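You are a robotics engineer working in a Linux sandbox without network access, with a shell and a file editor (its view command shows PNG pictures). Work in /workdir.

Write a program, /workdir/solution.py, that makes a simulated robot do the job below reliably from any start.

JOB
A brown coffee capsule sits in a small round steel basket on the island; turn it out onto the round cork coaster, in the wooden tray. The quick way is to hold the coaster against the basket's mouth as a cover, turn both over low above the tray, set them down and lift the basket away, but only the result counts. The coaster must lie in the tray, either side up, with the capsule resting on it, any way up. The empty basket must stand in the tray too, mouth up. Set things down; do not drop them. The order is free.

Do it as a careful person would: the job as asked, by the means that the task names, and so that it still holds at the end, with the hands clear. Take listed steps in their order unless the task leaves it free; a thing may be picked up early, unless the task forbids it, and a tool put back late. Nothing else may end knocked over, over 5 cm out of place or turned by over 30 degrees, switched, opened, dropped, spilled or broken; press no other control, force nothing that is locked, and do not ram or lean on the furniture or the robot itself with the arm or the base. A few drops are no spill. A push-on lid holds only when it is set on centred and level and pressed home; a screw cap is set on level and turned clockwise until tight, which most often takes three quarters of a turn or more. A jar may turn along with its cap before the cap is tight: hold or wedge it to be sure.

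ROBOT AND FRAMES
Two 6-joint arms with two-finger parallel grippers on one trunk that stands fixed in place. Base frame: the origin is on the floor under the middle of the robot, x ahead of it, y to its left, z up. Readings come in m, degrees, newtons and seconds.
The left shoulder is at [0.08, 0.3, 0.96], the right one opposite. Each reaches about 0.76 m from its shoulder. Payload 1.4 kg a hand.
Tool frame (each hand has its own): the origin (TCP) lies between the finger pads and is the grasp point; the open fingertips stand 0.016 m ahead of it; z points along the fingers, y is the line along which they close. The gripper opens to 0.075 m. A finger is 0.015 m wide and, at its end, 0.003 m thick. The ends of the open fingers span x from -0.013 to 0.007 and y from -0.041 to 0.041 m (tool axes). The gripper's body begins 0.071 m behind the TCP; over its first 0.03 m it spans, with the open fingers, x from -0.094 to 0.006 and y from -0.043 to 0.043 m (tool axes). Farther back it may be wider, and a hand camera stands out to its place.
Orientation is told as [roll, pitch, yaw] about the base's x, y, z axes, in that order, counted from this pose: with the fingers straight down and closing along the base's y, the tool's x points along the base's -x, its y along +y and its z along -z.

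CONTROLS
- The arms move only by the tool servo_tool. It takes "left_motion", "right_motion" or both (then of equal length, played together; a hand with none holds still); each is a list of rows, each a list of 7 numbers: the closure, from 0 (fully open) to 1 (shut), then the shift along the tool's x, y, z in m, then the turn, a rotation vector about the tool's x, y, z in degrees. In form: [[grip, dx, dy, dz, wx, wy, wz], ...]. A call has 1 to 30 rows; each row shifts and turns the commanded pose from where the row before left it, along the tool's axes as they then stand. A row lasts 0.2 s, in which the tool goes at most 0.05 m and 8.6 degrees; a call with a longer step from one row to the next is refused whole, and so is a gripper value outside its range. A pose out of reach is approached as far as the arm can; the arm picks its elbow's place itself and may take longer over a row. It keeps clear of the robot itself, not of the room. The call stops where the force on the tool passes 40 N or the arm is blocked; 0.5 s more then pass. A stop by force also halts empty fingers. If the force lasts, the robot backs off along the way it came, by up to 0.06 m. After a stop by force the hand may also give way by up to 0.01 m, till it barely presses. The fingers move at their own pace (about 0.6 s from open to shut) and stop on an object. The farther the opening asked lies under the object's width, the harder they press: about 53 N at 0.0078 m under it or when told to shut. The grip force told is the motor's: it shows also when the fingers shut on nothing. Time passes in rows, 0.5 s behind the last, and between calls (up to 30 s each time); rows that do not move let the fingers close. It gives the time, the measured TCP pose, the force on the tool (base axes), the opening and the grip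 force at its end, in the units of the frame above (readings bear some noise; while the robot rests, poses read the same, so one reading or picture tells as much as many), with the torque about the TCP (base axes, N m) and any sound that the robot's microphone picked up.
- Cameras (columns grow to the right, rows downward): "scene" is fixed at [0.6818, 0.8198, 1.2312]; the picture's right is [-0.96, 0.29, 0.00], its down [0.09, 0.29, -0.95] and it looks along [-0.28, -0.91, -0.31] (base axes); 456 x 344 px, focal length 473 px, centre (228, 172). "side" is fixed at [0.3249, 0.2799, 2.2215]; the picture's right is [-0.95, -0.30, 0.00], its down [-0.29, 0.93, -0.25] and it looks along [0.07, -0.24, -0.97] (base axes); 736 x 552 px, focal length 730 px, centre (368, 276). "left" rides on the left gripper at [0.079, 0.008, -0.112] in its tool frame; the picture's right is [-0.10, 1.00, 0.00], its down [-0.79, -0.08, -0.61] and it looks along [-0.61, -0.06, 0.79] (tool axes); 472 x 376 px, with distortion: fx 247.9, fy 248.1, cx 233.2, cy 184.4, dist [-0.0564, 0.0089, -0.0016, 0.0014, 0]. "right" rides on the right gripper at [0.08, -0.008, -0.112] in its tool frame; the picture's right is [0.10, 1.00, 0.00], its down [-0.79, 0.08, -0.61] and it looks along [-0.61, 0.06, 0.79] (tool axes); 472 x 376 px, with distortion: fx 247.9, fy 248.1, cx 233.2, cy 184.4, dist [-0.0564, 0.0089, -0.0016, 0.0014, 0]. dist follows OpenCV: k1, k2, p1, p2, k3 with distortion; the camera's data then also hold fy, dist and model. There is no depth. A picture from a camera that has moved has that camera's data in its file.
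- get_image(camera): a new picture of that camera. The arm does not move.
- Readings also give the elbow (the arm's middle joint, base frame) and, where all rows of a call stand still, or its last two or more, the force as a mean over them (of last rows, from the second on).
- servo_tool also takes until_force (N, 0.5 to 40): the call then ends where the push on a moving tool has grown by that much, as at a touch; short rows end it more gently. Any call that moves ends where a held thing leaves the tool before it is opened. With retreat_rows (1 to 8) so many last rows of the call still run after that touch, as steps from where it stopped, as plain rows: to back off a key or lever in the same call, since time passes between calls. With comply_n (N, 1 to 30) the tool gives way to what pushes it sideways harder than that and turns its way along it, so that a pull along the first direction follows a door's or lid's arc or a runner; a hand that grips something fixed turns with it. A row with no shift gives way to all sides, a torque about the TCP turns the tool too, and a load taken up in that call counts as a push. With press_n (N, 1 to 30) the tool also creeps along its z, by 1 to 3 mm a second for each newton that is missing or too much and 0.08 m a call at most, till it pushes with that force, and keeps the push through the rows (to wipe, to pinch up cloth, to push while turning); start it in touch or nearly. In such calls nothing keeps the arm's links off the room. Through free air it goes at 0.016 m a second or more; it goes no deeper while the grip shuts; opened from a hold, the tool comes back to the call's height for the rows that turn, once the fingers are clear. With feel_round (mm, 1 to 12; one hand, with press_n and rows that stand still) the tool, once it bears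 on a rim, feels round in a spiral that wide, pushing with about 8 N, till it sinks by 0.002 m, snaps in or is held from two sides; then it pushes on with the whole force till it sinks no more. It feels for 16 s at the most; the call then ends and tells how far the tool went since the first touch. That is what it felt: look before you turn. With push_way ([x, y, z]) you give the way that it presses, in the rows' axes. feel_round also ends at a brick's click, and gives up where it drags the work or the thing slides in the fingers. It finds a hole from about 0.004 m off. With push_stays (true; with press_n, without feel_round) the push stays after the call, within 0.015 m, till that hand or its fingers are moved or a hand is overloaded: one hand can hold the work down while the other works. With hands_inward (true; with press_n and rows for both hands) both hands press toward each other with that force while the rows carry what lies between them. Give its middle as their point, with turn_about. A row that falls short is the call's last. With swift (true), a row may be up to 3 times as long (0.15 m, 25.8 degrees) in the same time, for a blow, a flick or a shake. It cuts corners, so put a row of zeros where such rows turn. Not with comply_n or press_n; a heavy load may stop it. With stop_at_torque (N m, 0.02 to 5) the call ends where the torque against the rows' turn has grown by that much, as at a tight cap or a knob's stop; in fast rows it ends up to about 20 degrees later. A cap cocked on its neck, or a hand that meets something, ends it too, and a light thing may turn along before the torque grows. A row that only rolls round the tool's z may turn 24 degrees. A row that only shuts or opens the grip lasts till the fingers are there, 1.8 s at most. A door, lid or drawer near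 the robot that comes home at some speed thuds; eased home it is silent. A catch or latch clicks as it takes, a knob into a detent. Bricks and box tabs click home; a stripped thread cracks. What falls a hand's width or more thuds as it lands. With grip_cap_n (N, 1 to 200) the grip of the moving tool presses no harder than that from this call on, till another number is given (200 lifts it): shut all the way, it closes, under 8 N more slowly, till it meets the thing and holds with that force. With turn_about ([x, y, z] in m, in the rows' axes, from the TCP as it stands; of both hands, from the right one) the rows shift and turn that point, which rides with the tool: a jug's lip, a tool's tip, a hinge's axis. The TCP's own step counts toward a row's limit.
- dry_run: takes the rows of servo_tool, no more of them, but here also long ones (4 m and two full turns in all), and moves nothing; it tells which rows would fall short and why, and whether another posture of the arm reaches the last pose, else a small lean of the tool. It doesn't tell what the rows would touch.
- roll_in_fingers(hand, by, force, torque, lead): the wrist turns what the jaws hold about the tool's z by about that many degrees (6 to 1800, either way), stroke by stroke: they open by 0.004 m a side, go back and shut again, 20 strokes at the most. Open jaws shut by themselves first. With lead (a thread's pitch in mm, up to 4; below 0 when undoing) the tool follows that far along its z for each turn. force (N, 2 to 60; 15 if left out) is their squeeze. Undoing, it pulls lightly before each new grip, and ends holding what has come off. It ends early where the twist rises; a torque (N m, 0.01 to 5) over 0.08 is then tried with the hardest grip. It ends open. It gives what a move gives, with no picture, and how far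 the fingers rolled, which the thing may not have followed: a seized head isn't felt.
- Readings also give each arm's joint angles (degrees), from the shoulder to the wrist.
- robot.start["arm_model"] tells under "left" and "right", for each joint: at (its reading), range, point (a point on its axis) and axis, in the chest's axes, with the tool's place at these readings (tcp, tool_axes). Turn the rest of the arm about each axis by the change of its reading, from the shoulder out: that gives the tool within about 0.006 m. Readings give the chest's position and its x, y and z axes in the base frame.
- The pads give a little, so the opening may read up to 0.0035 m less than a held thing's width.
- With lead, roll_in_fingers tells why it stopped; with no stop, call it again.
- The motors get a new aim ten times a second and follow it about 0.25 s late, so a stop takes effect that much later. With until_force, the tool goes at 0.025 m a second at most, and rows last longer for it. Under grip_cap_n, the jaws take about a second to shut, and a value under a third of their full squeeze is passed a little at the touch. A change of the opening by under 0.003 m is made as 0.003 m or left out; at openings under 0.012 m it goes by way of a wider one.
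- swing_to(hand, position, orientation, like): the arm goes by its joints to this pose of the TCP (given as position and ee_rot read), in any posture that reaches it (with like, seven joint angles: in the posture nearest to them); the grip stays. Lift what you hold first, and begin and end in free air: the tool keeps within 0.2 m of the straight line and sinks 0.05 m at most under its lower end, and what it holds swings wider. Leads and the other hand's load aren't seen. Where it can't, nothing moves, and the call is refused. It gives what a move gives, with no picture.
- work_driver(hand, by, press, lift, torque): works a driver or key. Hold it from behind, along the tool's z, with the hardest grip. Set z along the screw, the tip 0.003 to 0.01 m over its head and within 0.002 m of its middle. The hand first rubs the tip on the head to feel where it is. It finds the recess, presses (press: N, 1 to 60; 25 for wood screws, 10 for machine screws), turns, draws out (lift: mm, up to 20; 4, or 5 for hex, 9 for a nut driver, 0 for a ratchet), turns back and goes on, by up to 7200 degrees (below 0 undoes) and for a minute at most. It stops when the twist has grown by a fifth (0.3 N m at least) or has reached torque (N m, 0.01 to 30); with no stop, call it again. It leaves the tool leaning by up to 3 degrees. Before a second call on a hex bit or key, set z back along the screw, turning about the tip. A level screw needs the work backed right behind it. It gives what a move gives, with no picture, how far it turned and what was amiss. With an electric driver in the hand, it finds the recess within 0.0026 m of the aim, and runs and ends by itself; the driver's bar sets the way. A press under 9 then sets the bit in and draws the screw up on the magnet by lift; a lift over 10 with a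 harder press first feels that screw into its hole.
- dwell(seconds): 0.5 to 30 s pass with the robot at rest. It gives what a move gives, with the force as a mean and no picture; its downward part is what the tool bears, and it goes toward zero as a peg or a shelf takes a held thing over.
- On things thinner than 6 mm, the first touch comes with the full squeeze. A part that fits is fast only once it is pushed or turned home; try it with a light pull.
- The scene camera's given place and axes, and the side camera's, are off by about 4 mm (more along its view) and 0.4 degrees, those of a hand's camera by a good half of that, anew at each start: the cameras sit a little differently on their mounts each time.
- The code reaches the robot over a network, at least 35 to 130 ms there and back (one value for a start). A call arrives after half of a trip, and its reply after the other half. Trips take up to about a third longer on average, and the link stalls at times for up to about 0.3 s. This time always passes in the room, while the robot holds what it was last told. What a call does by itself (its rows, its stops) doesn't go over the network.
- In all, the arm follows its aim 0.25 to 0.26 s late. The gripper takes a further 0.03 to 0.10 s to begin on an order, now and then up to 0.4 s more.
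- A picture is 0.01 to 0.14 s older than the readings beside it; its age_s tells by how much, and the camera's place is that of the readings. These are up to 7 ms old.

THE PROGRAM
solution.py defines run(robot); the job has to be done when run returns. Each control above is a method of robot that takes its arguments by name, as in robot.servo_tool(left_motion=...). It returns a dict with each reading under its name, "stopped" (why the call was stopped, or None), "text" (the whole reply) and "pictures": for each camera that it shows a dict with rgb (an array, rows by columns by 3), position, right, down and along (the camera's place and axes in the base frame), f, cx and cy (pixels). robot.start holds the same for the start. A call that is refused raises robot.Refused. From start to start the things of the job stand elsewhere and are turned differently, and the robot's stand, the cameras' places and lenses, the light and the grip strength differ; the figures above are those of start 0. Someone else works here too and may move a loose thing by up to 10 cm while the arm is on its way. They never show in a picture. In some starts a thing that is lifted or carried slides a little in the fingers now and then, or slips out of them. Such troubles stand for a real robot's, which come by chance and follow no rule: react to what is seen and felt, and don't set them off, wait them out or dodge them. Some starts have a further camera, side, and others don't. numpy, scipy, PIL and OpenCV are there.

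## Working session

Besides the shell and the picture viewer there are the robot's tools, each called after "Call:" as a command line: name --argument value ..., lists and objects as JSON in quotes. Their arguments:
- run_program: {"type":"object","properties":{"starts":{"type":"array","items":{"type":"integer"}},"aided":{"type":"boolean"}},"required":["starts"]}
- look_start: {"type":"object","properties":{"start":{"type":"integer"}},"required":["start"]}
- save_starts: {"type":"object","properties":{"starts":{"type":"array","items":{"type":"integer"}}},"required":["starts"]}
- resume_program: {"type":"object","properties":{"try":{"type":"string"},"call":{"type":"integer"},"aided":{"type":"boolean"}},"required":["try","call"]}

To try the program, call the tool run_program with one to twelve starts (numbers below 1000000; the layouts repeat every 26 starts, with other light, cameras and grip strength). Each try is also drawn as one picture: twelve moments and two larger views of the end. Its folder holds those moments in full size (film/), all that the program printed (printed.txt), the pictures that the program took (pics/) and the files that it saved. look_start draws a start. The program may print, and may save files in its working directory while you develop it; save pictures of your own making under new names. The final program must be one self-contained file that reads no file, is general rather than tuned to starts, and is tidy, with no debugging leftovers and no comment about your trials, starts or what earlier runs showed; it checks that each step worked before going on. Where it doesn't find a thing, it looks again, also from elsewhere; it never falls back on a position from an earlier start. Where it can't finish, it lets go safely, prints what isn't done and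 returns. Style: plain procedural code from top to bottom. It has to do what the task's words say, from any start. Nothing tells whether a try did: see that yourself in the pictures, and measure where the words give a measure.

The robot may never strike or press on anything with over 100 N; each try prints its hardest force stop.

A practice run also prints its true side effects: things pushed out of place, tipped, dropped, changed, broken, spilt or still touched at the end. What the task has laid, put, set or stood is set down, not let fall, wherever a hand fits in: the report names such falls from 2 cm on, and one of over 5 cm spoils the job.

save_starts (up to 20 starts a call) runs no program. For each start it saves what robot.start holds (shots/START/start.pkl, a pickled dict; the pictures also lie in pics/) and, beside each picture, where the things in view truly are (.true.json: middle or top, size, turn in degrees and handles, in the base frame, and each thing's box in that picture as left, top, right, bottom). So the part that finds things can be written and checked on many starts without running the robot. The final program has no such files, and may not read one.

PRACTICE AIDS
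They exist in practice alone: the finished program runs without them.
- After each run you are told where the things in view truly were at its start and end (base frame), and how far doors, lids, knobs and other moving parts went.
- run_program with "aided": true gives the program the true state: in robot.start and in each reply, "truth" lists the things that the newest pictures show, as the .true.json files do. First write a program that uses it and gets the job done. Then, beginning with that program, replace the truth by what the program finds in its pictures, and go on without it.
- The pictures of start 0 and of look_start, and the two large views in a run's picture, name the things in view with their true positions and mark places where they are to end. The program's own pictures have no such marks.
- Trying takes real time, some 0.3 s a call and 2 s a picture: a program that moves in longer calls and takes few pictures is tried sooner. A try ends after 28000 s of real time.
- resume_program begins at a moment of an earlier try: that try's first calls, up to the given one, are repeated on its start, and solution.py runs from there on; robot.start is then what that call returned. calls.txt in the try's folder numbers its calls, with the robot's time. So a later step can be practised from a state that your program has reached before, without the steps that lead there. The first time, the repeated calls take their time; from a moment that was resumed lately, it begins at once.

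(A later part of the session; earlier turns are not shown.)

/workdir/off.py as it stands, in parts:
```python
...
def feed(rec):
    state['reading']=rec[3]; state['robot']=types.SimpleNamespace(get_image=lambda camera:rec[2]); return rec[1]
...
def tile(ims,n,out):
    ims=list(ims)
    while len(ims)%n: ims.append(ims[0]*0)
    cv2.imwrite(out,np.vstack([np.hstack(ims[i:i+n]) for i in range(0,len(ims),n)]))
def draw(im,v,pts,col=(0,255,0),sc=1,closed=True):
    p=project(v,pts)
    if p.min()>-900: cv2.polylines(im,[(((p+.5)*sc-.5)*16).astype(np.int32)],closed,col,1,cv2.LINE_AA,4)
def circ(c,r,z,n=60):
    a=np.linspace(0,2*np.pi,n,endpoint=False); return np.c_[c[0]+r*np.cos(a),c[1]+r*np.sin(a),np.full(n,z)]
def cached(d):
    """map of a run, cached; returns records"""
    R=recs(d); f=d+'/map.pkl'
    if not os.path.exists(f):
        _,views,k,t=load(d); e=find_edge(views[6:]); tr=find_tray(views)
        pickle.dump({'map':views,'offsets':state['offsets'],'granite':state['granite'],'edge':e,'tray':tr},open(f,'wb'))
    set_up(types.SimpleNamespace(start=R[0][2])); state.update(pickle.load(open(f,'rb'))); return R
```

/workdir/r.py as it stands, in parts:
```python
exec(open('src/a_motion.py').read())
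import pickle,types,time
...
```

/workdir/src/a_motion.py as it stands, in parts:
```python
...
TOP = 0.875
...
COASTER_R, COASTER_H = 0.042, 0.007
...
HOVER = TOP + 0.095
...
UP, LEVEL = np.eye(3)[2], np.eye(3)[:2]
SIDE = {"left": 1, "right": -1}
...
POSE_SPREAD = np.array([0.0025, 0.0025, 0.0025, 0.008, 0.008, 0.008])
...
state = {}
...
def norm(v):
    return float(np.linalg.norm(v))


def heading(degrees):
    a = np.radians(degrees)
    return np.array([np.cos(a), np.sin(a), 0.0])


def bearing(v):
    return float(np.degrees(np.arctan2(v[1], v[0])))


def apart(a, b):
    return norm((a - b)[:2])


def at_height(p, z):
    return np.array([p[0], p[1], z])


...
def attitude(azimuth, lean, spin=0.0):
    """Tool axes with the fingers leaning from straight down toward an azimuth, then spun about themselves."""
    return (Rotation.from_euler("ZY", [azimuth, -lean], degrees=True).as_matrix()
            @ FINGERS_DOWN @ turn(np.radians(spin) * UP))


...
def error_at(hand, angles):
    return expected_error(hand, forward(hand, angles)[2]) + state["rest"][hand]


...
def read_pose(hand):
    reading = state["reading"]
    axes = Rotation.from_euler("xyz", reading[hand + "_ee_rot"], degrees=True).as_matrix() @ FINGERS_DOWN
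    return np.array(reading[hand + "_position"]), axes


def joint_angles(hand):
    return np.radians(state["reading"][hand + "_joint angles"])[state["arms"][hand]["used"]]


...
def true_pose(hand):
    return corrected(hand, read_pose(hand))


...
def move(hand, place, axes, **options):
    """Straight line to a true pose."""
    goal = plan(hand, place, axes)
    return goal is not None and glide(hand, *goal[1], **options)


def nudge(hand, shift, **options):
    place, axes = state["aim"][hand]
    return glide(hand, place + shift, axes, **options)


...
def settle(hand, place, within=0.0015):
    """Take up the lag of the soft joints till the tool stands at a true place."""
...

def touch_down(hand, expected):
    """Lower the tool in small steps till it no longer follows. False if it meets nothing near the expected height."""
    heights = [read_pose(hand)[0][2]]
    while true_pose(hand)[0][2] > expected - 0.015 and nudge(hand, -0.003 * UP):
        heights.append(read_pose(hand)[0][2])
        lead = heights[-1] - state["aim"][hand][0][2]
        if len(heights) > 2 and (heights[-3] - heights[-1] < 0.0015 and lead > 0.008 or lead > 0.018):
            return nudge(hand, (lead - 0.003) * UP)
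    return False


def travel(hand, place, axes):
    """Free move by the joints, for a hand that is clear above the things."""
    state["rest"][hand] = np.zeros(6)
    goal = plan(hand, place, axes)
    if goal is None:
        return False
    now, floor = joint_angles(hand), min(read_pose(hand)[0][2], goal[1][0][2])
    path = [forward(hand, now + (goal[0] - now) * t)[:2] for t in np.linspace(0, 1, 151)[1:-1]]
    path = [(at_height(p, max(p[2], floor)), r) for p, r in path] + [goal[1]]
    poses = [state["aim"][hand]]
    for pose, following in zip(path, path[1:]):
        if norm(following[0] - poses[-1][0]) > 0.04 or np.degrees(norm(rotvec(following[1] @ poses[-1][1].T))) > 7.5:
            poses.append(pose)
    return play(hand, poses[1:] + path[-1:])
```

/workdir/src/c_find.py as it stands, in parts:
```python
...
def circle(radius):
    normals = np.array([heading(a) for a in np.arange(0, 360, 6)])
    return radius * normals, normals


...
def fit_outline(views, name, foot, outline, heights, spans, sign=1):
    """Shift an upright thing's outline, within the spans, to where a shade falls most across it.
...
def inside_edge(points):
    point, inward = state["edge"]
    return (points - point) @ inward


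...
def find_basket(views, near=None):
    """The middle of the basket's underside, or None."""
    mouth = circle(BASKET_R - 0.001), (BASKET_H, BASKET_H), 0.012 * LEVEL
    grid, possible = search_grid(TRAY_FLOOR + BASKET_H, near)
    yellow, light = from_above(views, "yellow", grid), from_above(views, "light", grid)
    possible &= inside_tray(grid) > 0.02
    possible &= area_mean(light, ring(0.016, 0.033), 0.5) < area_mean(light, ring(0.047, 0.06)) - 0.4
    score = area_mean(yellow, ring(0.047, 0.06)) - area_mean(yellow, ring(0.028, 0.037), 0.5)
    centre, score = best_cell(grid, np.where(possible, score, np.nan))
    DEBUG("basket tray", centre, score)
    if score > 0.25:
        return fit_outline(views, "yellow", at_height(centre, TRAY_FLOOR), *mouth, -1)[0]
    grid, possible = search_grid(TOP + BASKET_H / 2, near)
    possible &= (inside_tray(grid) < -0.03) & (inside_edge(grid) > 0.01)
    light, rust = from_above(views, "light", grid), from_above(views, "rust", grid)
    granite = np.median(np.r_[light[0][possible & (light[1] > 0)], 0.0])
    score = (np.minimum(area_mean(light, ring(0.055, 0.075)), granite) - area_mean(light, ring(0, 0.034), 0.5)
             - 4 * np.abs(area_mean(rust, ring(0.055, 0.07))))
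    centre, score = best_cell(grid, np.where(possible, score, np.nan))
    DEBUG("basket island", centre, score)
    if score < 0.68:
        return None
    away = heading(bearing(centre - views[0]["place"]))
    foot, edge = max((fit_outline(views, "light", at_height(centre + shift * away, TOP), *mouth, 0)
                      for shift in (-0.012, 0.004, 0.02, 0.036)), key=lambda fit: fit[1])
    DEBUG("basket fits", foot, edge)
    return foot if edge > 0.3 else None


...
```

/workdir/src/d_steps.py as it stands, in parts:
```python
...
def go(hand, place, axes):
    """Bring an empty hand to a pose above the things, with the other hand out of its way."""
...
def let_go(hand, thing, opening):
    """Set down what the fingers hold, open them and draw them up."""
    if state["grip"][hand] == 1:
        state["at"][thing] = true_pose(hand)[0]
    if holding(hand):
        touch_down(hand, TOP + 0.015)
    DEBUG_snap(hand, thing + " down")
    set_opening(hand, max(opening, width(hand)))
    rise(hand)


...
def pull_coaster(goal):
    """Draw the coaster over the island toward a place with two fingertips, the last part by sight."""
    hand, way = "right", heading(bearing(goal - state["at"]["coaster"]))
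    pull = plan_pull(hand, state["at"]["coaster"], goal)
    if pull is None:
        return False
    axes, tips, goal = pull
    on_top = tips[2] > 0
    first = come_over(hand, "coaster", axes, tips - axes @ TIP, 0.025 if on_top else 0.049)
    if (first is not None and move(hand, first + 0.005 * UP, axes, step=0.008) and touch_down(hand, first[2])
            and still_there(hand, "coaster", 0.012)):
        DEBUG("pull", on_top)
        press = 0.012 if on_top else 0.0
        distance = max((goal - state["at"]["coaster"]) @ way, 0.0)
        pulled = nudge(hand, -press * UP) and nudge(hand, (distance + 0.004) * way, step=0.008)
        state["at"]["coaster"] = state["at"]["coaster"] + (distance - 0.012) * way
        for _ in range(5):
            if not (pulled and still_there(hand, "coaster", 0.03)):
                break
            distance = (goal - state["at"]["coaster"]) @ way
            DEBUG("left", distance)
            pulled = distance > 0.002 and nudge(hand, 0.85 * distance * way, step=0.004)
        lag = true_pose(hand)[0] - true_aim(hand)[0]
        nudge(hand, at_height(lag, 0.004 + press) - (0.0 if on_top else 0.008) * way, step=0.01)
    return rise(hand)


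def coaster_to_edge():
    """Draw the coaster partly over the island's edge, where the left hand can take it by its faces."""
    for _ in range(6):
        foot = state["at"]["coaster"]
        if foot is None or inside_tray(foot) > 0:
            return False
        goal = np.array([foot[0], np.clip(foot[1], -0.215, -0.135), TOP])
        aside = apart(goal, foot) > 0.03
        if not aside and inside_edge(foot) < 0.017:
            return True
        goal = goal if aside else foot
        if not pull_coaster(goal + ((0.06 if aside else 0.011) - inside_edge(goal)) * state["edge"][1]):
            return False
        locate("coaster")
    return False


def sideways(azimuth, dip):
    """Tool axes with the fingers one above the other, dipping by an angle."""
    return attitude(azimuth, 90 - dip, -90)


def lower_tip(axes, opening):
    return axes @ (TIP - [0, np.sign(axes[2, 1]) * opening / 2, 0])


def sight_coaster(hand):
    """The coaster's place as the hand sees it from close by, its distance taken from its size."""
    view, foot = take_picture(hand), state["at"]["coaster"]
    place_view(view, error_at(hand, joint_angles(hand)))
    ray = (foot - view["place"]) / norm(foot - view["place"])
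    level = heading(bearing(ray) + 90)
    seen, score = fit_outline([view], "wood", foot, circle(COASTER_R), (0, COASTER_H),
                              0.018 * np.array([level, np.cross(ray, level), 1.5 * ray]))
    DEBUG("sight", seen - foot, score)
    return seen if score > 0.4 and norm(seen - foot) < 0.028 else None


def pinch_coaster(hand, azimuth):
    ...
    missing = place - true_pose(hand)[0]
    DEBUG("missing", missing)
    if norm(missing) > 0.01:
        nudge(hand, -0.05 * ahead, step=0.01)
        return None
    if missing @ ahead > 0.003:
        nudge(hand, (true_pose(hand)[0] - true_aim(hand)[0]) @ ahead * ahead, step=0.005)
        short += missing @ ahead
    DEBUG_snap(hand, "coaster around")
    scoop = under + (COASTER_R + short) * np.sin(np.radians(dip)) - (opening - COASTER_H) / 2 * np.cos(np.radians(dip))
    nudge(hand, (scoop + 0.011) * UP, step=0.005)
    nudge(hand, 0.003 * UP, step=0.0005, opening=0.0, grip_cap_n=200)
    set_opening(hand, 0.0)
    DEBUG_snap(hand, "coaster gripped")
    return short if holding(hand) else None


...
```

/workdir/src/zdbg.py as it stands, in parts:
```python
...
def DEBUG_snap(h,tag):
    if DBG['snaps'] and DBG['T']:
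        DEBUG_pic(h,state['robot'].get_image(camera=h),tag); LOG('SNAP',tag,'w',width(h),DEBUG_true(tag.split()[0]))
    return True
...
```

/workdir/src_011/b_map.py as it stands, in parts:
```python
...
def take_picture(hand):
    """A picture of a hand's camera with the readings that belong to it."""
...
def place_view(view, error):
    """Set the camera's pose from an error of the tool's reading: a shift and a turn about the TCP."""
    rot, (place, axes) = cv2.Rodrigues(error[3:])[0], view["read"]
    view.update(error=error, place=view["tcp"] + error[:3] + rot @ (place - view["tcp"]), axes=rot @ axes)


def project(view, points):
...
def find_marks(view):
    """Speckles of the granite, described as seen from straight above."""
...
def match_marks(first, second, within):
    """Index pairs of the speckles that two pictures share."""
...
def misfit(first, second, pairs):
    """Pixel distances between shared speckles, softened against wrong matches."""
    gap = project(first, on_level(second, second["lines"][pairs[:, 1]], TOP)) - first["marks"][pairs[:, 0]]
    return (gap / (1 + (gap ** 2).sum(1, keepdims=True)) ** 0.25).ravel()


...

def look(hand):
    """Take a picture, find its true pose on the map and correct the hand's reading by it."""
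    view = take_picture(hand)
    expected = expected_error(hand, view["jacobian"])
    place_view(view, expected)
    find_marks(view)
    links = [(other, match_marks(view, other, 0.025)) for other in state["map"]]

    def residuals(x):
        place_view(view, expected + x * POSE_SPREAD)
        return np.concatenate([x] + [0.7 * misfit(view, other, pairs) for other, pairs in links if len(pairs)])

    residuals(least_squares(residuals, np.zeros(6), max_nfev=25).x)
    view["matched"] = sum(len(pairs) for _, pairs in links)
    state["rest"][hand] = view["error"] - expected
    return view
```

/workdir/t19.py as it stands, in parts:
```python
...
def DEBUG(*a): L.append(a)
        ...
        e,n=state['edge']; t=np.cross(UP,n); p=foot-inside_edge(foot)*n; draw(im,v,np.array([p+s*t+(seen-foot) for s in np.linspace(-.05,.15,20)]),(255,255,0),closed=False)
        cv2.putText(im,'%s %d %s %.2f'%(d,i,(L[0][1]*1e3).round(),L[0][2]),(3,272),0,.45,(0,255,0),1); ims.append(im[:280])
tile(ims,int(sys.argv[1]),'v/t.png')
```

```bash
cd /workdir; cp -r src src_014; python3 - <<'E'
import re
def sub(f,a,b):
    s=open(f).read(); assert s.count(a)==1,(f,a,s.count(a)); open(f,'w').write(s.replace(a,b))
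A,B,C,D='src/a_motion.py','src/b_map.py','src/c_find.py','src/d_steps.py'
s=open(B).read(); i=s.index('def look(hand):')
open(B,'w').write(s[:i]+'''def look(hand):
    """Take a picture, find its true pose on the map and correct the hand's reading by it."""
    view, assumed, change = take_picture(hand), error_at(hand, joint_angles(hand)), np.zeros(6)

    def residuals(x, links):
        place_view(view, assumed + x * POSE_SPREAD)
        return np.concatenate([x] + [0.7 * misfit(view, other, pairs) for other, pairs in links if len(pairs)])

    place_view(view, assumed)
    for within in (0.1, 0.02):
        find_marks(view)
        links = [(other, match_marks(view, other, within)) for other in state["map"]]
        change = least_squares(residuals, change, max_nfev=25, args=(links,)).x
        place_view(view, assumed + change * POSE_SPREAD)
    state["rest"][hand] = state["rest"][hand] + change * POSE_SPREAD
    DEBUG("look", sum(len(pairs) for _, pairs in links), (state["rest"][hand] * [1e3, 1e3, 1e3, 57, 57, 57]).round(1))
    return view
''')
s=open(A).read(); i=s.index('def touch_down'); j=s.index('def travel')
open(A,'w').write(s[:i]+'''def feel(hand, way, expected):
    """Advance the tool in small steps till it no longer follows. False if it meets nothing near the expected place."""
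    reached = [read_pose(hand)[0] @ way]
    while (true_pose(hand)[0] - expected) @ way < 0.015 and nudge(hand, 0.003 * way):
        reached.append(read_pose(hand)[0] @ way)
        lead = state["aim"][hand][0] @ way - reached[-1]
        if len(reached) > 2 and (reached[-1] - reached[-3] < 0.0015 and lead > 0.008 or lead > 0.018):
            return nudge(hand, (0.003 - lead) * way)
    return False


'''+s[j:])
sub(D,'touch_down(hand, TOP + 0.015)','feel(hand, -UP, (TOP + 0.015) * UP)')
sub(D,'touch_down(hand, first[2])','feel(hand, -UP, first)')
sub(C,'if score < 0.68:','if score < 0.6:')
sub(D,'''        goal = np.array([foot[0], np.clip(foot[1], -0.215, -0.135), TOP])
        aside = apart(goal, foot) > 0.03
        if not aside and inside_edge(foot) < 0.017:
            return True
        goal = goal if aside else foot
        if not pull_coaster(goal + ((0.06 if aside else 0.011) - inside_edge(goal)) * state["edge"][1]):
''','''        if inside_edge(foot) < 0.018:
            return True
        goal = np.array([foot[0], np.clip(foot[1], -0.215, -0.135), TOP])
        aside = apart(goal, foot) > 0.03 and inside_edge(foot) > COASTER_R
        goal = goal if aside else foot
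        if not pull_coaster(goal + ((0.06 if aside else 0.0135) - inside_edge(goal)) * state["edge"][1]):
''')
s=open(D).read(); i=s.index('def sight_coaster'); j=s.index('    DEBUG_snap(hand, "coaster around")')
open(D,'w').write(s[:i]+'''def sight_coaster(hand, reach):
    """Correct the hand's reading by where its camera shows the coaster. False if it is not seen near its place."""
    view, foot = look(hand), state["at"]["coaster"]
    ray = (foot - view["place"]) / norm(foot - view["place"])
    level = heading(bearing(ray) + 90)
    seen, score = fit_outline([view], "wood", foot, circle(COASTER_R), (0, COASTER_H),
                              np.diag(reach) @ [level, np.cross(ray, level), ray])
    DEBUG("sight", seen - foot, score)
    state["rest"][hand][:3] += foot - seen
    return score > 0.4


def pinch_coaster(hand, azimuth):
    """Take the coaster's overhang by its faces. How far its middle then lies beyond the fingertips, or None."""
    foot, inward, dip, opening, under = state["at"]["coaster"], state["edge"][1], 20, 0.045, 0.014
    ahead, axes = heading(azimuth), sideways(azimuth, dip)
    short = (inside_edge(foot) + 0.0075 * abs(np.cross(ahead, inward)[2])) / (ahead @ inward)
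    place = foot - short * ahead - under * UP - lower_tip(axes, opening)
    start = place - 0.045 * ahead
    if not (go(hand, at_height(foot + [0.0, 0.12, 0.0], 1.02), attitude(azimuth, 45, -45))
            and travel(hand, at_height(start, HOVER), axes) and sight_coaster(hand, (0.02, 0.02, 0.02))
            and move(hand, start, axes, opening=opening) and sight_coaster(hand, (0.012, 0.012, 0.002))):
        return None
    settle(hand, start, 0.003)
    felt = nudge(hand, 0.037 * ahead, step=0.006) and feel(hand, inward, place) and nudge(hand, -0.004 * inward)
    missing = place - true_pose(hand)[0]
    DEBUG("missing", felt, missing, inside_edge(foot))
    if not felt or norm(missing) > 0.013:
        nudge(hand, -0.05 * ahead, step=0.01)
        return None
'''+s[j:])
E
sh b.sh; sed -n '/def pinch_coaster/,/def lay_coaster/p' src/d_steps.py
```

```text
def pinch_coaster(hand, azimuth):
    """Take the coaster's overhang by its faces. How far its middle then lies beyond the fingertips, or None."""
    foot, inward, dip, opening, under = state["at"]["coaster"], state["edge"][1], 20, 0.045, 0.014
    ahead, axes = heading(azimuth), sideways(azimuth, dip)
    short = (inside_edge(foot) + 0.0075 * abs(np.cross(ahead, inward)[2])) / (ahead @ inward)
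    place = foot - short * ahead - under * UP - lower_tip(axes, opening)
    start = place - 0.045 * ahead
    if not (go(hand, at_height(foot + [0.0, 0.12, 0.0], 1.02), attitude(azimuth, 45, -45))
            and travel(hand, at_height(start, HOVER), axes) and sight_coaster(hand, (0.02, 0.02, 0.02))
            and move(hand, start, axes, opening=opening) and sight_coaster(hand, (0.012, 0.012, 0.002))):
        return None
    settle(hand, start, 0.003)
    felt = nudge(hand, 0.037 * ahead, step=0.006) and feel(hand, inward, place) and nudge(hand, -0.004 * inward)
    missing = place - true_pose(hand)[0]
    DEBUG("missing", felt, missing, inside_edge(foot))
    if not felt or norm(missing) > 0.013:
        nudge(hand, -0.05 * ahead, step=0.01)
        return None
    DEBUG_snap(hand, "coaster around")
    scoop = under + (COASTER_R + short) * np.sin(np.radians(dip)) - (opening - COASTER_H) / 2 * np.cos(np.radians(dip))
    nudge(hand, (scoop + 0.011) * UP, step=0.005)
    nudge(hand, 0.003 * UP, step=0.0005, opening=0.0, grip_cap_n=200)
    set_opening(hand, 0.0)
    DEBUG_snap(hand, "coaster gripped")
    return short if holding(hand) else None


def lay_coaster(hand, azimuth, short):
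```

Call:
run_program --starts '[41,42,43,44]' --aided true

```text
start 41: the program ran to its end; ended at 413 s after 263 calls; force stops 0; side effects: none; picture: runs/015_start41/film.png
truly, at the start (base frame, m): cork coaster middle [0.392, -0.191, 0.878], turned 46.0 degrees; wooden tray top [0.425, 0.26, 0.884], turned -89.0 degrees; coffee capsule middle [0.46, -0.02, 0.892], turned -90.0 degrees; moka basket middle [0.46, -0.02, 0.888], turned -90.0 degrees; wooden tray middle [0.425, 0.26, 0.895], turned -89.0 degrees; teaspoon middle [0.68, -0.4, 0.877], turned -21.0 degrees; egg middle [0.695, -0.273, 0.9], turned 157.0 degrees; egg middle [0.683, -0.217, 0.9], turned 167.0 degrees; earthenware dish middle [0.7, -0.24, 0.891], turned 85.0 degrees
truly, at the end (base frame, m): cork coaster middle [0.319, -0.193, 0.878], turned 45.0 degrees; wooden tray top [0.425, 0.26, 0.884], turned -89.0 degrees; coffee capsule middle [0.376, 0.164, 0.901], turned -67.0 degrees; moka basket middle [0.376, 0.162, 0.897], turned -65.0 degrees; wooden tray middle [0.425, 0.26, 0.895], turned -89.0 degrees
basket coaster coaster coaster coaster coaster coaster coaster coaster coaster coaster Not done: the coaster was not seen to lie in the tray.
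Not done: the capsule was not seen to rest on the coaster.

start 42: the program ran to its end; ended at 213 s after 182 calls; force stops 0; side effects: none; picture: runs/015_start42/film.png
truly, at the start (base frame, m): cork coaster middle [0.585, -0.251, 0.878], turned 127.0 degrees; wooden tray top [0.517, 0.229, 0.884], turned 89.0 degrees; coffee capsule middle [0.56, -0.07, 0.892], turned -90.0 degrees; moka basket middle [0.56, -0.07, 0.888], turned -90.0 degrees; wooden tray middle [0.517, 0.229, 0.895], turned 89.0 degrees
truly, at the end (base frame, m): cork coaster middle [0.547, 0.275, 0.887], turned 158.0 degrees; wooden tray top [0.517, 0.229, 0.884], turned 89.0 degrees; coffee capsule middle [0.554, 0.274, 0.904], turned -86.0 degrees; moka basket middle [0.462, 0.135, 0.897], turned -103.0 degrees; wooden tray middle [0.517, 0.229, 0.895], turned 89.0 degrees
basket coaster capsule

start 43: the program ran to its end; ended at 188 s after 162 calls; force stops 0; side effects: none; picture: runs/015_start43/film.png
truly, at the start (base frame, m): cork coaster middle [0.475, -0.242, 0.878], turned 40.0 degrees; wooden tray top [0.51, 0.25, 0.884], turned -90.0 degrees; coffee capsule middle [0.51, -0.07, 0.892], turned -90.0 degrees; moka basket middle [0.51, -0.07, 0.888], turned -90.0 degrees; wooden tray middle [0.51, 0.25, 0.895], turned -90.0 degrees; egg middle [0.733, -0.267, 0.9], turned 167.0 degrees; egg middle [0.745, -0.323, 0.9], turned 157.0 degrees; earthenware dish middle [0.75, -0.29, 0.891], turned 85.0 degrees
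truly, at the end (base frame, m): cork coaster middle [0.528, 0.293, 0.887], turned 76.0 degrees; wooden tray top [0.51, 0.25, 0.884], turned -90.0 degrees; coffee capsule middle [0.532, 0.296, 0.904], turned -50.0 degrees; moka basket middle [0.454, 0.159, 0.897], turned -68.0 degrees; wooden tray middle [0.51, 0.25, 0.895], turned -90.0 degrees
basket coaster capsule

start 44: the program ran to its end; ended at 439 s after 299 calls; force stops 0; side effects: none; picture: runs/015_start44/film.png
truly, at the start (base frame, m): cork coaster middle [0.584, -0.231, 0.878], turned 0.0 degrees; wooden tray top [0.49, 0.216, 0.884], turned -83.0 degrees; coffee capsule middle [0.51, -0.07, 0.892], turned -90.0 degrees; moka basket middle [0.51, -0.07, 0.888], turned -90.0 degrees; wooden tray middle [0.49, 0.216, 0.895], turned -83.0 degrees; egg middle [0.733, -0.267, 0.9], turned 167.0 degrees; egg middle [0.745, -0.323, 0.9], turned 157.0 degrees; earthenware dish middle [0.75, -0.29, 0.891], turned 85.0 degrees
truly, at the end (base frame, m): cork coaster middle [0.37, -0.243, 0.878], turned 8.0 degrees; wooden tray top [0.49, 0.216, 0.884], turned -83.0 degrees; coffee capsule middle [0.439, 0.119, 0.901], turned -98.0 degrees; moka basket middle [0.444, 0.118, 0.897], turned -93.0 degrees; wooden tray middle [0.49, 0.216, 0.895], turned -83.0 degrees
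basket coaster coaster coaster coaster coaster coaster coaster coaster coaster coaster Not done: the coaster was not seen to lie in the tray.
Not done: the capsule was not seen to rest on the coaster.
```

```bash
cd /workdir; for s in 41 42 43 44; do echo == $s; grep -n -m4 -B3 -A3 "D sight" runs/015_start$s/log.txt | head -24; grep -m1 -B14 -A6 "D missing" runs/015_start$s/log.txt; done
```

```text
== 41
149-     l t=111.4 p=[ 0.2687 -0.1556  0.976 ] lag=[ 0.5 -0.8  6.3] w=0.075 gf=0.0 
150-  PIC 26 left 
151- D look 65 [ 1.4  7.5 -7.1  1.2  0.1  0.1]
152: D sight [ 0.0004  0.001  -0.0016] 0.4922
153-     l t=113.2 p=[ 0.269  -0.1564  0.8939] lag=[ 0.6 -1.3  6.6] w=0.0449 gf=0.0 
154-  PIC 27 left 
155- D look 0 [ 1.   6.6 -5.4  1.2  0.1  0.1]
156: D sight [ 0.0036 -0.0014  0.0007] 0.6702
157-     l t=114.5 p=[ 0.2656 -0.1536  0.888 ] lag=[-0.8 -1.1  5.9] w=0.0449 gf=0.0 
158-     l t=116.5 p=[ 0.2934 -0.1689  0.8857] lag=[-5.2  1.6  3.9] w=0.0449 gf=0.1 
159-     l t=117.3 p=[ 0.2937 -0.1693  0.8856] lag=[-7.9  1.   3.8] w=0.0449 gf=0.0 
--
179-     l t=143.0 p=[ 0.2695 -0.1557  0.9761] lag=[ 1.4 -1.2  6.4] w=0.075 gf=0.0 
180-  PIC 30 left 
181- D look 64 [ 1.6  7.8 -7.   1.2  0.1  0.1]
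182: D sight [ 0.0033  0.0016 -0.0035] 0.4438
183-     l t=144.9 p=[ 0.2683 -0.1564  0.8936] lag=[-0.  -1.8  6.4] w=0.0449 gf=0.0 
184-  PIC 31 left 
185- D look 0 [-1.7  6.2 -3.5  1.2  0.1  0.1]
186: D sight [ 0.002  -0.0007  0.0026] 0.6545
187-     l t=146.2 p=[ 0.267  -0.1536  0.8881] lag=[-0.2 -1.6  6.2] w=0.0449 gf=0.0 
188-     l t=148.2 p=[ 0.2929 -0.1686  0.8858] lag=[-6.5  1.3  4.1] w=0.0449 gf=0.0 
189-     l t=149.0 p=[ 0.2931 -0.1697  0.885 ] lag=[-9.2  0.   3.4] w=0.0449 gf=0.1 
     l t=111.4 p=[ 0.2687 -0.1556  0.976 ] lag=[ 0.5 -0.8  6.3] w=0.075 gf=0.0 
  PIC 26 left 
 D look 65 [ 1.4  7.5 -7.1  1.2  0.1  0.1]
 D sight [ 0.0004  0.001  -0.0016] 0.4922
     l t=113.2 p=[ 0.269  -0.1564  0.8939] lag=[ 0.6 -1.3  6.6] w=0.0449 gf=0.0 
  PIC 27 left 
 D look 0 [ 1.   6.6 -5.4  1.2  0.1  0.1]
 D sight [ 0.0036 -0.0014  0.0007] 0.6702
     l t=114.5 p=[ 0.2656 -0.1536  0.888 ] lag=[-0.8 -1.1  5.9] w=0.0449 gf=0.0 
     l t=116.5 p=[ 0.2934 -0.1689  0.8857] lag=[-5.2  1.6  3.9] w=0.0449 gf=0.1 
     l t=117.3 p=[ 0.2937 -0.1693  0.8856] lag=[-7.9  1.   3.8] w=0.0449 gf=0.0 
     l t=118.1 p=[ 0.2942 -0.1699  0.8852] lag=[-10.4   0.2   3.4] w=0.0449 gf=0.1 
     l t=118.9 p=[ 0.2932 -0.1708  0.8858] lag=[-4.  -0.4  4. ] w=0.0449 gf=0.0 
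     l t=119.7 p=[ 0.2911 -0.1715  0.8857] lag=[-2.1 -0.9  3.9] w=0.0449 gf=0.6 
 D missing True [ 0.0153 -0.0045  0.0019] 0.011
     l t=121.5 p=[ 0.2502 -0.1464  0.876 ] lag=[ 0.6 -0.3 -6.3] w=0.0449 gf=0.1 
  PIC 28 left coaster down
SNAP coaster down w 0.0449 true [0.321, -0.193, 0.878] yaw 45.0 tilt 0
     l t=122.4 p=[ 0.2502 -0.1464  0.876 ] lag=[ 0.6 -0.3 -6.3] w=0.0449 gf=0.1 
     l t=124.0 p=[ 0.2496 -0.1454  0.9638] lag=[ 0.1  0.6 -6.5] w=0.0449 gf=0.2 
     l t=129.5 p=[0.2387 0.5206 1.0362] lag=[-0.8 -0.1 -2.7] w=0.0449 gf=0.0 
== 42
202-     l t=136.3 p=[ 0.3629 -0.186   0.9777] lag=[ 3.  -0.3  7.6] w=0.075 gf=0.1 
203-  PIC 32 left 
204- D look 109 [-0.7 -2.3 -5.9  0.9 -0.  -0.4]
205: D sight [ 0.0052  0.0001 -0.0034] 0.529
206-     l t=138.1 p=[ 0.3595 -0.1894  0.8949] lag=[-0.4 -3.7  7.2] w=0.0454 gf=0.0 
207-  PIC 33 left 
208- D look 0 [-6.  -2.4 -2.5  0.9 -0.  -0.4]
209: D sight [ 0.0027 -0.0014  0.0015] 0.6037
210-     l t=139.3 p=[ 0.3607 -0.1852  0.8883] lag=[ 1.  -2.8  6.8] w=0.0454 gf=0.2 
211-     l t=141.3 p=[ 0.3914 -0.201   0.8875] lag=[-0.4 -0.2  5.9] w=0.0454 gf=0.0 
212-     l t=142.1 p=[ 0.3927 -0.2019  0.8867] lag=[-2.1 -1.1  5.1] w=0.0454 gf=0.1 
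 D look 109 [-0.7 -2.3 -5.9  0.9 -0.  -0.4]
 D sight [ 0.0052  0.0001 -0.0034] 0.529
     l t=138.1 p=[ 0.3595 -0.1894  0.8949] lag=[-0.4 -3.7  7.2] w=0.0454 gf=0.0 
  PIC 33 left 
 D look 0 [-6.  -2.4 -2.5  0.9 -0.  -0.4]
 D sight [ 0.0027 -0.0014  0.0015] 0.6037
     l t=139.3 p=[ 0.3607 -0.1852  0.8883] lag=[ 1.  -2.8  6.8] w=0.0454 gf=0.2 
     l t=141.3 p=[ 0.3914 -0.201   0.8875] lag=[-0.4 -0.2  5.9] w=0.0454 gf=0.0 
     l t=142.1 p=[ 0.3927 -0.2019  0.8867] lag=[-2.1 -1.1  5.1] w=0.0454 gf=0.1 
     l t=142.9 p=[ 0.3928 -0.2025  0.8863] lag=[-5.  -1.7  4.7] w=0.0454 gf=0.1 
     l t=143.6 p=[ 0.3931 -0.2033  0.886 ] lag=[-7.7 -2.5  4.4] w=0.0454 gf=0.2 
     l t=144.4 p=[ 0.3934 -0.2041  0.8855] lag=[-10.4  -3.3   3.9] w=0.0454 gf=0.0 
     l t=145.2 p=[ 0.3929 -0.2042  0.8862] lag=[-3.5 -3.4  4.6] w=0.0454 gf=0.0 
     l t=146.0 p=[ 0.3921 -0.2049  0.8857] lag=[-0.3 -4.1  4.1] w=0.0454 gf=0.0 
 D missing True [ 0.0068 -0.0032  0.0019] 0.0131
  PIC 34 left coaster around
SNAP coaster around w 0.0454 true [0.421, -0.215, 0.878] yaw 132.0 tilt 0
     l t=147.9 p=[ 0.3923 -0.202   0.901 ] lag=[ 0.  -1.2 -8.7] w=0.0454 gf=0.0 
     l t=150.7 p=[ 0.3926 -0.2028  0.9076] lag=[ 0.3 -2.  -5.1] w=0.0062 gf=41.7 
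     l t=151.5 p=[ 0.3927 -0.2028  0.9077] lag=[ 0.4 -2.  -5. ] w=0.0062 gf=41.0 
  PIC 35 left coaster gripped
== 43
154-     l t=112.2 p=[ 0.3137 -0.216   0.9749] lag=[ 2.1 -1.8  5.3] w=0.075 gf=0.0 
155-  PIC 26 left 
156- D look 79 [ 2.7  4.4 -5.4  1.1  0.1 -0. ]
157: D sight [-0.0021  0.0031  0.0001] 0.4104
158-     l t=113.9 p=[ 0.3144 -0.2158  0.8928] lag=[ 2.7 -1.4  5.7] w=0.0451 gf=0.1 
159-  PIC 27 left 
160- D look 0 [ 4.8  1.4 -5.5  1.1  0.1 -0. ]
161: D sight [ 0.0027 -0.0024  0.0004] 0.5781
162-     l t=115.0 p=[ 0.3113 -0.2133  0.8893] lag=[ 2.7 -1.1  6.4] w=0.0451 gf=0.0 
163-     l t=116.9 p=[ 0.34   -0.2312  0.8887] lag=[-0.7 -0.6  6.1] w=0.0451 gf=0.1 
164-     l t=117.7 p=[ 0.3422 -0.2311  0.8878] lag=[-1.5 -0.5  5.2] w=0.0451 gf=0.0 
 D sight [-0.0021  0.0031  0.0001] 0.4104
     l t=113.9 p=[ 0.3144 -0.2158  0.8928] lag=[ 2.7 -1.4  5.7] w=0.0451 gf=0.1 
  PIC 27 left 
 D look 0 [ 4.8  1.4 -5.5  1.1  0.1 -0. ]
 D sight [ 0.0027 -0.0024  0.0004] 0.5781
     l t=115.0 p=[ 0.3113 -0.2133  0.8893] lag=[ 2.7 -1.1  6.4] w=0.0451 gf=0.0 
     l t=116.9 p=[ 0.34   -0.2312  0.8887] lag=[-0.7 -0.6  6.1] w=0.0451 gf=0.1 
     l t=117.7 p=[ 0.3422 -0.2311  0.8878] lag=[-1.5 -0.5  5.2] w=0.0451 gf=0.0 
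     l t=118.4 p=[ 0.3441 -0.2312  0.8889] lag=[-2.6 -0.7  6.4] w=0.0451 gf=0.1 
     l t=119.2 p=[ 0.3444 -0.2316  0.8885] lag=[-5.3 -1.1  6. ] w=0.0451 gf=0.1 
     l t=120.0 p=[ 0.3451 -0.2323  0.8876] lag=[-7.6 -1.9  5.2] w=0.0451 gf=0.2 
     l t=120.8 p=[ 0.3453 -0.2334  0.8871] lag=[-10.4  -3.    4.7] w=0.0451 gf=0.2 
     l t=121.5 p=[ 0.3446 -0.2336  0.8873] lag=[-3.6 -3.1  4.9] w=0.0451 gf=0.1 
     l t=122.3 p=[ 0.3428 -0.2347  0.8877] lag=[-1.5 -4.   5.3] w=0.0451 gf=0.0 
 D missing True [ 0.0075 -0.0015 -0.0001] 0.0119
  PIC 28 left coaster around
SNAP coaster around w 0.0451 true [0.371, -0.249, 0.878] yaw 44.0 tilt 0
     l t=124.1 p=[ 0.3432 -0.2308  0.8993] lag=[ -0.9  -0.4 -11.1] w=0.0451 gf=0.1 
     l t=126.8 p=[ 0.3435 -0.2307  0.9101] lag=[-0.7 -0.2 -3.3] w=0.0061 gf=43.6 
     l t=127.7 p=[ 0.3435 -0.2307  0.91  ] lag=[-0.7 -0.2 -3.4] w=0.0061 gf=43.2 
  PIC 29 left coaster gripped
== 44
165-     l t=119.0 p=[ 0.3237 -0.2019  0.9702] lag=[1.7 0.3 0.8] w=0.075 gf=0.1 
166-  PIC 28 left 
167- D look 112 [16.6  7.5 -5.9  2.1 -0.2  0.4]
168: D sight [ 0.0112 -0.0005 -0.0106] 0.4802
169-     l t=120.9 p=[ 0.3243 -0.2029  0.8924] lag=[1.4 0.2 5.6] w=0.0449 gf=0.1 
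170-  PIC 29 left 
171- D look 0 [ 5.4  8.   4.7  2.1 -0.2  0.4]
172: D sight [0.0032 0.0026 0.0057] 0.4622
173-     l t=122.0 p=[ 0.3198 -0.2008  0.8821] lag=[ 1.  -0.4  0.2] w=0.0449 gf=0.1 
174-     l t=122.8 p=[ 0.3195 -0.1996  0.8805] lag=[ 0.4 -0.6 -5.9] w=0.0449 gf=0.0 
175-     l t=123.5 p=[ 0.3208 -0.2     0.8889] lag=[ 1.  -0.9 -3.1] w=0.0449 gf=0.2 
--
198-     l t=152.6 p=[ 0.3211 -0.2032  0.9763] lag=[-1.1 -0.8  6.9] w=0.075 gf=0.0 
199-  PIC 32 left 
200- D look 110 [15.9  8.3 -5.   1.9 -0.1  0.4]
201: D sight [ 0.0094  0.0002 -0.0097] 0.4803
202-     l t=154.6 p=[ 0.3237 -0.2019  0.8921] lag=[0.9 1.  5.3] w=0.0449 gf=0.1 
203-  PIC 33 left 
204- D look 0 [ 6.5  8.2  4.6  1.9 -0.1  0.4]
205: D sight [-0.0006  0.0021  0.0075] 0.4693
206-     l t=155.7 p=[ 0.3222 -0.2016  0.8815] lag=[ 2.2 -0.4 -0.3] w=0.0449 gf=0.1 
207-     l t=156.4 p=[ 0.3195 -0.1991  0.8804] lag=[ 1.1  0.1 -6.3] w=0.0449 gf=0.0 
208-     l t=157.2 p=[ 0.3196 -0.1994  0.8854] lag=[ 0.6  0.  -7.1] w=0.0449 gf=0.2 
 D look 112 [16.6  7.5 -5.9  2.1 -0.2  0.4]
 D sight [ 0.0112 -0.0005 -0.0106] 0.4802
     l t=120.9 p=[ 0.3243 -0.2029  0.8924] lag=[1.4 0.2 5.6] w=0.0449 gf=0.1 
  PIC 29 left 
 D look 0 [ 5.4  8.   4.7  2.1 -0.2  0.4]
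 D sight [0.0032 0.0026 0.0057] 0.4622
     l t=122.0 p=[ 0.3198 -0.2008  0.8821] lag=[ 1.  -0.4  0.2] w=0.0449 gf=0.1 
     l t=122.8 p=[ 0.3195 -0.1996  0.8805] lag=[ 0.4 -0.6 -5.9] w=0.0449 gf=0.0 
     l t=123.5 p=[ 0.3208 -0.2     0.8889] lag=[ 1.  -0.9 -3.1] w=0.0449 gf=0.2 
     l t=125.5 p=[ 0.346  -0.2158  0.896 ] lag=[-6.3  1.1  4.7] w=0.0449 gf=0.1 
     l t=126.2 p=[ 0.3465 -0.2166  0.8958] lag=[-8.8 -0.   4.5] w=0.0449 gf=0.4 
     l t=127.0 p=[ 0.3469 -0.218   0.8952] lag=[-11.4  -1.7   4. ] w=0.0449 gf=0.2 
     l t=127.7 p=[ 0.3459 -0.2191  0.8956] lag=[-4.  -2.3  4.4] w=0.0449 gf=0.1 
     l t=128.4 p=[ 0.3433 -0.2202  0.8962] lag=[-2.7 -2.9  4.9] w=0.0449 gf=0.3 
 D missing True [ 0.016  -0.0016 -0.0085] 0.0167
     l t=130.0 p=[ 0.303  -0.1929  0.8826] lag=[ 1.3  0.1 -9.9] w=0.0449 gf=0.0 
  PIC 30 left coaster down
SNAP coaster down w 0.0449 true [0.374, -0.247, 0.878] yaw 7.0 tilt 0
     l t=130.8 p=[ 0.303  -0.1929  0.8824] lag=[  1.3   0.1 -10.1] w=0.0449 gf=0.0 
     l t=132.1 p=[ 0.3013 -0.1937  0.9594] lag=[ -0.8   0.8 -10.3] w=0.0449 gf=0.0 
     l t=132.9 p=[ 0.3013 -0.1941  0.9601] lag=[-0.8  0.4 -9.9] w=0.0449 gf=0.1 
```

```bash
cd /workdir; cat > t24.py <<'E'
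# overlay of the sideways looks: pose by granite alone (red), and edge line (cyan)
exec(open('off.py').read())
L=[]
def DEBUG(*a): L.append(a)
ims=[]
for a in sys.argv[1:]:
    d,idx=a.split(':'); R=cached('runs/'+d); first=True
    for i in map(int,idx.split(',')):
        r=R[i]; feed(r); state.update({k:r[4][k] for k in('at','edge','tray')}); h=r[1]
        if first: state['rest']={h:np.zeros(6) for h in SIDE}
        first=False
        L.clear(); v=look(h); foot=state['at']['coaster']
        sc=2; im=cv2.resize(v['rgb'][...,::-1],None,fx=sc,fy=sc,interpolation=cv2.INTER_CUBIC)
        for z in(0,.007): draw(im,v,circ(foot,.042,foot[2]+z),(0,0,255),sc)
        e,n=state['edge']; t=np.cross(UP,n); p=foot-inside_edge(foot)*n; draw(im,v,np.array([p+s*t for s in np.linspace(-.1,.15,20)]),(255,255,0),sc,closed=False)
        c=(project(v,foot)*sc).astype(int); x0=int(np.clip(c[0]-220,0,im.shape[1]-440)); y0=int(np.clip(c[1]-200,0,im.shape[0]-400)); im=im[y0:y0+400,x0:x0+440].copy()
        cv2.putText(im,'%s %d %s'%(d,i,L[0][1]),(3,392),0,.45,(0,255,0),1); ims.append(im)
tile(ims,4,'v/t.png')
E
python3 t24.py 015_start41:26,27 015_start42:32,33 015_start43:26,27 015_start44:28,29
```

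```text
(no output)
```

View /workdir/v/t.png

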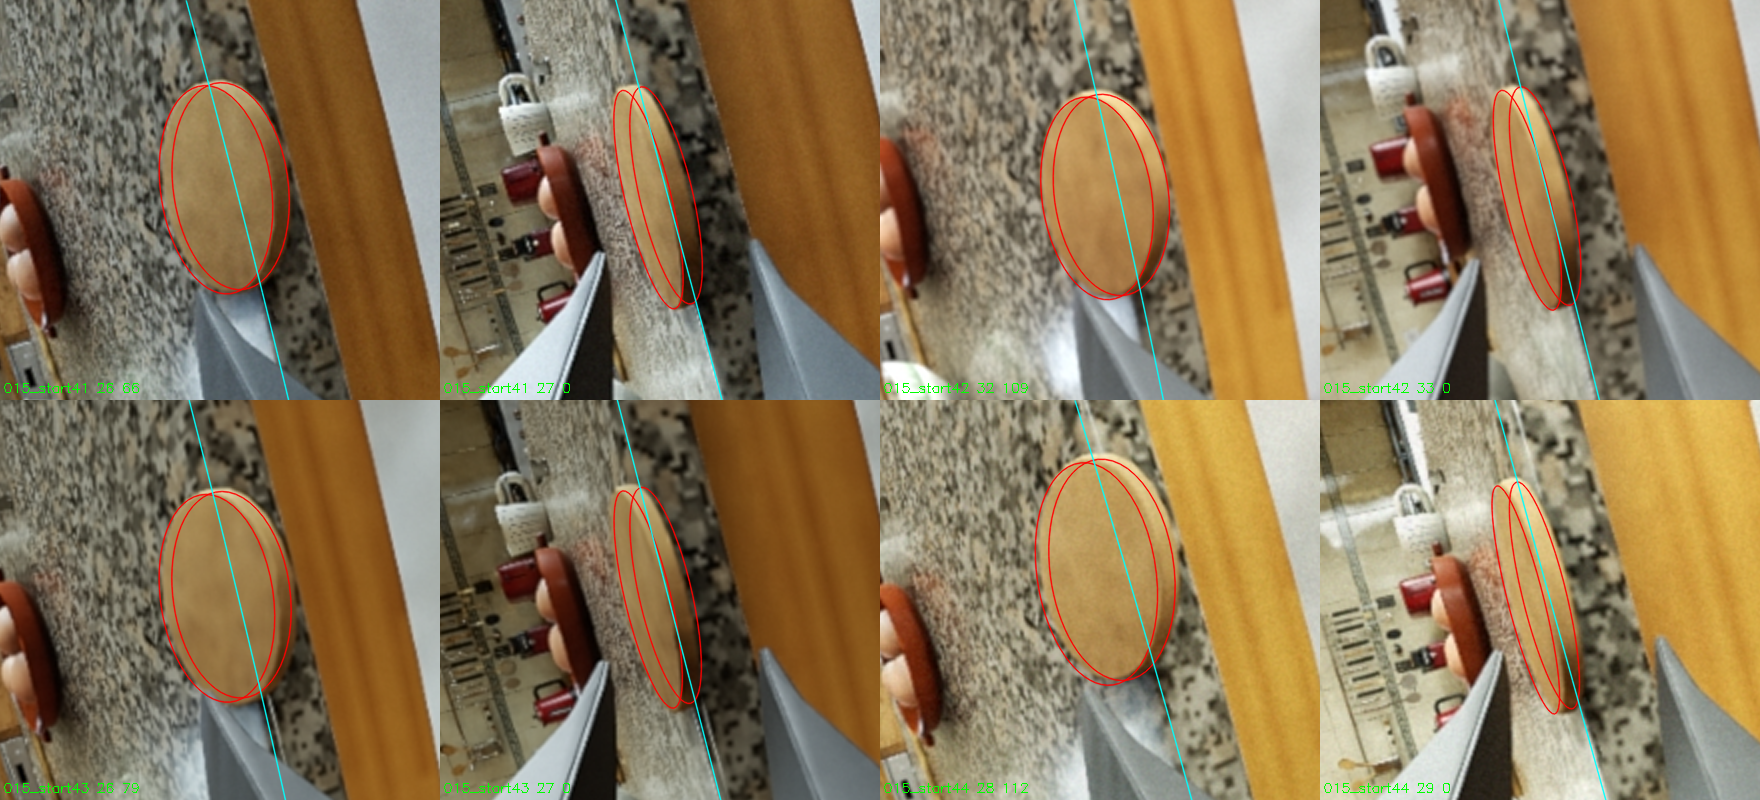

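```bash
cd /workdir; cat > ed.py <<'E'
def sub(f,a,b):
    s=open(f).read(); assert s.count(a)==1,(f,a,s.count(a)); open(f,'w').write(s.replace(a,b))
def between(f,a,b,new):
    s=open(f).read(); i=s.index(a); j=s.index(b,i) if b else len(s); open(f,'w').write(s[:i]+new+s[j:])
A,B,C,D='src/a_motion.py','src/b_map.py','src/c_find.py','src/d_steps.py'
E
python3 - <<'E'
exec(open('ed.py').read())
between(D,'def sight_coaster','    DEBUG_snap(hand, "coaster around")','''def sight_coaster(hand, within):
    """Correct the hand's reading by where its camera shows the coaster. False if it is not seen near its place."""
    view, foot = look(hand), state["at"]["coaster"]
    ray = (foot - view["place"]) / norm(foot - view["place"])
    level = heading(bearing(ray) + 90)
    seen, score = fit_outline([view], "wood", foot, circle(COASTER_R), (0, COASTER_H),
                              within * np.array([level, np.cross(ray, level)]))
    DEBUG("sight", seen - foot, score)
    state["rest"][hand][:3] += foot - seen
    return score > 0.3 and norm(foot - seen) < within


def pinch_coaster(hand, azimuth):
    """Take the coaster's overhang by its faces. How far its middle then lies beyond the fingertips, or None."""
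    foot, inward, dip, opening, under = state["at"]["coaster"], state["edge"][1], 20, 0.045, 0.018
    ahead, axes = heading(azimuth), sideways(azimuth, dip)
    short = (inside_edge(foot) + 0.002 + 0.01 * abs(np.cross(ahead, inward)[2])) / (ahead @ inward)
    place = foot - short * ahead - under * UP - lower_tip(axes, opening)
    start = place - 0.045 * ahead
    if not (go(hand, at_height(foot + [0.0, 0.12, 0.0], 1.02), attitude(azimuth, 45, -45))
            and travel(hand, at_height(start, HOVER), axes) and sight_coaster(hand, 0.018)
            and move(hand, start, axes, opening=opening) and sight_coaster(hand, 0.012)):
        return None
    felt = (move(hand, start, axes) and move(hand, place - 0.005 * ahead, axes, step=0.006)
            and feel(hand, inward, place) and nudge(hand, -0.004 * inward))
    missing = place - true_pose(hand)[0]
    DEBUG("missing", felt, missing, inside_edge(foot))
    if not felt or norm(missing) > 0.02:
        nudge(hand, -0.05 * ahead, step=0.01)
        return None
''')
sub(D,'(scoop + 0.011) * UP','(scoop + 0.007) * UP')
E
sh b.sh
```

```text
(no output)
```

Call:
run_program --starts '[41,44,42,19]' --aided true

```text
start 41: the program ran to its end; ended at 185 s after 153 calls; force stops 0; side effects: none; picture: runs/016_start41/film.png
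truly, at the start (base frame, m): cork coaster middle [0.392, -0.191, 0.878], turned 46.0 degrees; wooden tray top [0.425, 0.26, 0.884], turned -89.0 degrees; coffee capsule middle [0.46, -0.02, 0.892], turned -90.0 degrees; moka basket middle [0.46, -0.02, 0.888], turned -90.0 degrees; wooden tray middle [0.425, 0.26, 0.895], turned -89.0 degrees; teaspoon middle [0.68, -0.4, 0.877], turned -21.0 degrees; egg middle [0.695, -0.273, 0.9], turned 157.0 degrees; egg middle [0.683, -0.217, 0.9], turned 167.0 degrees; earthenware dish middle [0.7, -0.24, 0.891], turned 85.0 degrees
truly, at the end (base frame, m): cork coaster middle [0.448, 0.299, 0.887], turned 82.0 degrees; wooden tray top [0.425, 0.26, 0.884], turned -89.0 degrees; coffee capsule middle [0.455, 0.298, 0.904], turned -37.0 degrees; moka basket middle [0.375, 0.161, 0.897], turned -63.0 degrees; wooden tray middle [0.425, 0.26, 0.895], turned -89.0 degrees
basket coaster capsule

start 44: the program ran to its end; ended at 205 s after 175 calls; force stops 0; side effects: none; picture: runs/016_start44/film.png
truly, at the start (base frame, m): cork coaster middle [0.584, -0.231, 0.878], turned 0.0 degrees; wooden tray top [0.49, 0.216, 0.884], turned -83.0 degrees; coffee capsule middle [0.51, -0.07, 0.892], turned -90.0 degrees; moka basket middle [0.51, -0.07, 0.888], turned -90.0 degrees; wooden tray middle [0.49, 0.216, 0.895], turned -83.0 degrees; egg middle [0.733, -0.267, 0.9], turned 167.0 degrees; egg middle [0.745, -0.323, 0.9], turned 157.0 degrees; earthenware dish middle [0.75, -0.29, 0.891], turned 85.0 degrees
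truly, at the end (base frame, m): cork coaster middle [0.497, 0.259, 0.887], turned 37.0 degrees; wooden tray top [0.49, 0.216, 0.884], turned -83.0 degrees; coffee capsule middle [0.505, 0.258, 0.904], turned -68.0 degrees; moka basket middle [0.445, 0.118, 0.897], turned -91.0 degrees; wooden tray middle [0.49, 0.216, 0.895], turned -83.0 degrees
basket coaster capsule

start 42: the program ran to its end; ended at 300 s after 275 calls; force stops 0; side effects: none; picture: runs/016_start42/film.png
truly, at the start (base frame, m): cork coaster middle [0.585, -0.251, 0.878], turned 127.0 degrees; wooden tray top [0.517, 0.229, 0.884], turned 89.0 degrees; coffee capsule middle [0.56, -0.07, 0.892], turned -90.0 degrees; moka basket middle [0.56, -0.07, 0.888], turned -90.0 degrees; wooden tray middle [0.517, 0.229, 0.895], turned 89.0 degrees
truly, at the end (base frame, m): cork coaster middle [0.535, 0.276, 0.887], turned 160.0 degrees; wooden tray top [0.517, 0.229, 0.884], turned 89.0 degrees; coffee capsule middle [0.542, 0.275, 0.904], turned -77.0 degrees; moka basket middle [0.462, 0.136, 0.897], turned -99.0 degrees; wooden tray middle [0.517, 0.229, 0.895], turned 89.0 degrees
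basket coaster coaster capsule

start 19: the program ran to its end; ended at 184 s after 156 calls; force stops 0; side effects: none; picture: runs/016_start19/film.png
truly, at the start (base frame, m): cork coaster middle [0.377, -0.232, 0.878], turned -21.0 degrees; wooden tray top [0.453, 0.215, 0.884], turned 89.0 degrees; coffee capsule middle [0.46, -0.07, 0.892], turned -90.0 degrees; moka basket middle [0.46, -0.07, 0.888], turned -90.0 degrees; wooden tray middle [0.453, 0.215, 0.895], turned 89.0 degrees; egg middle [0.695, -0.323, 0.9], turned 157.0 degrees; egg middle [0.683, -0.267, 0.9], turned 167.0 degrees; teaspoon middle [0.68, -0.45, 0.877], turned -21.0 degrees; earthenware dish middle [0.7, -0.29, 0.891], turned 85.0 degrees
truly, at the end (base frame, m): cork coaster middle [0.469, 0.258, 0.887], turned 9.0 degrees; wooden tray top [0.453, 0.215, 0.884], turned 89.0 degrees; coffee capsule middle [0.476, 0.258, 0.904], turned -76.0 degrees; moka basket middle [0.404, 0.119, 0.897], turned -95.0 degrees; wooden tray middle [0.453, 0.215, 0.895], turned 89.0 degrees
basket coaster capsule
```

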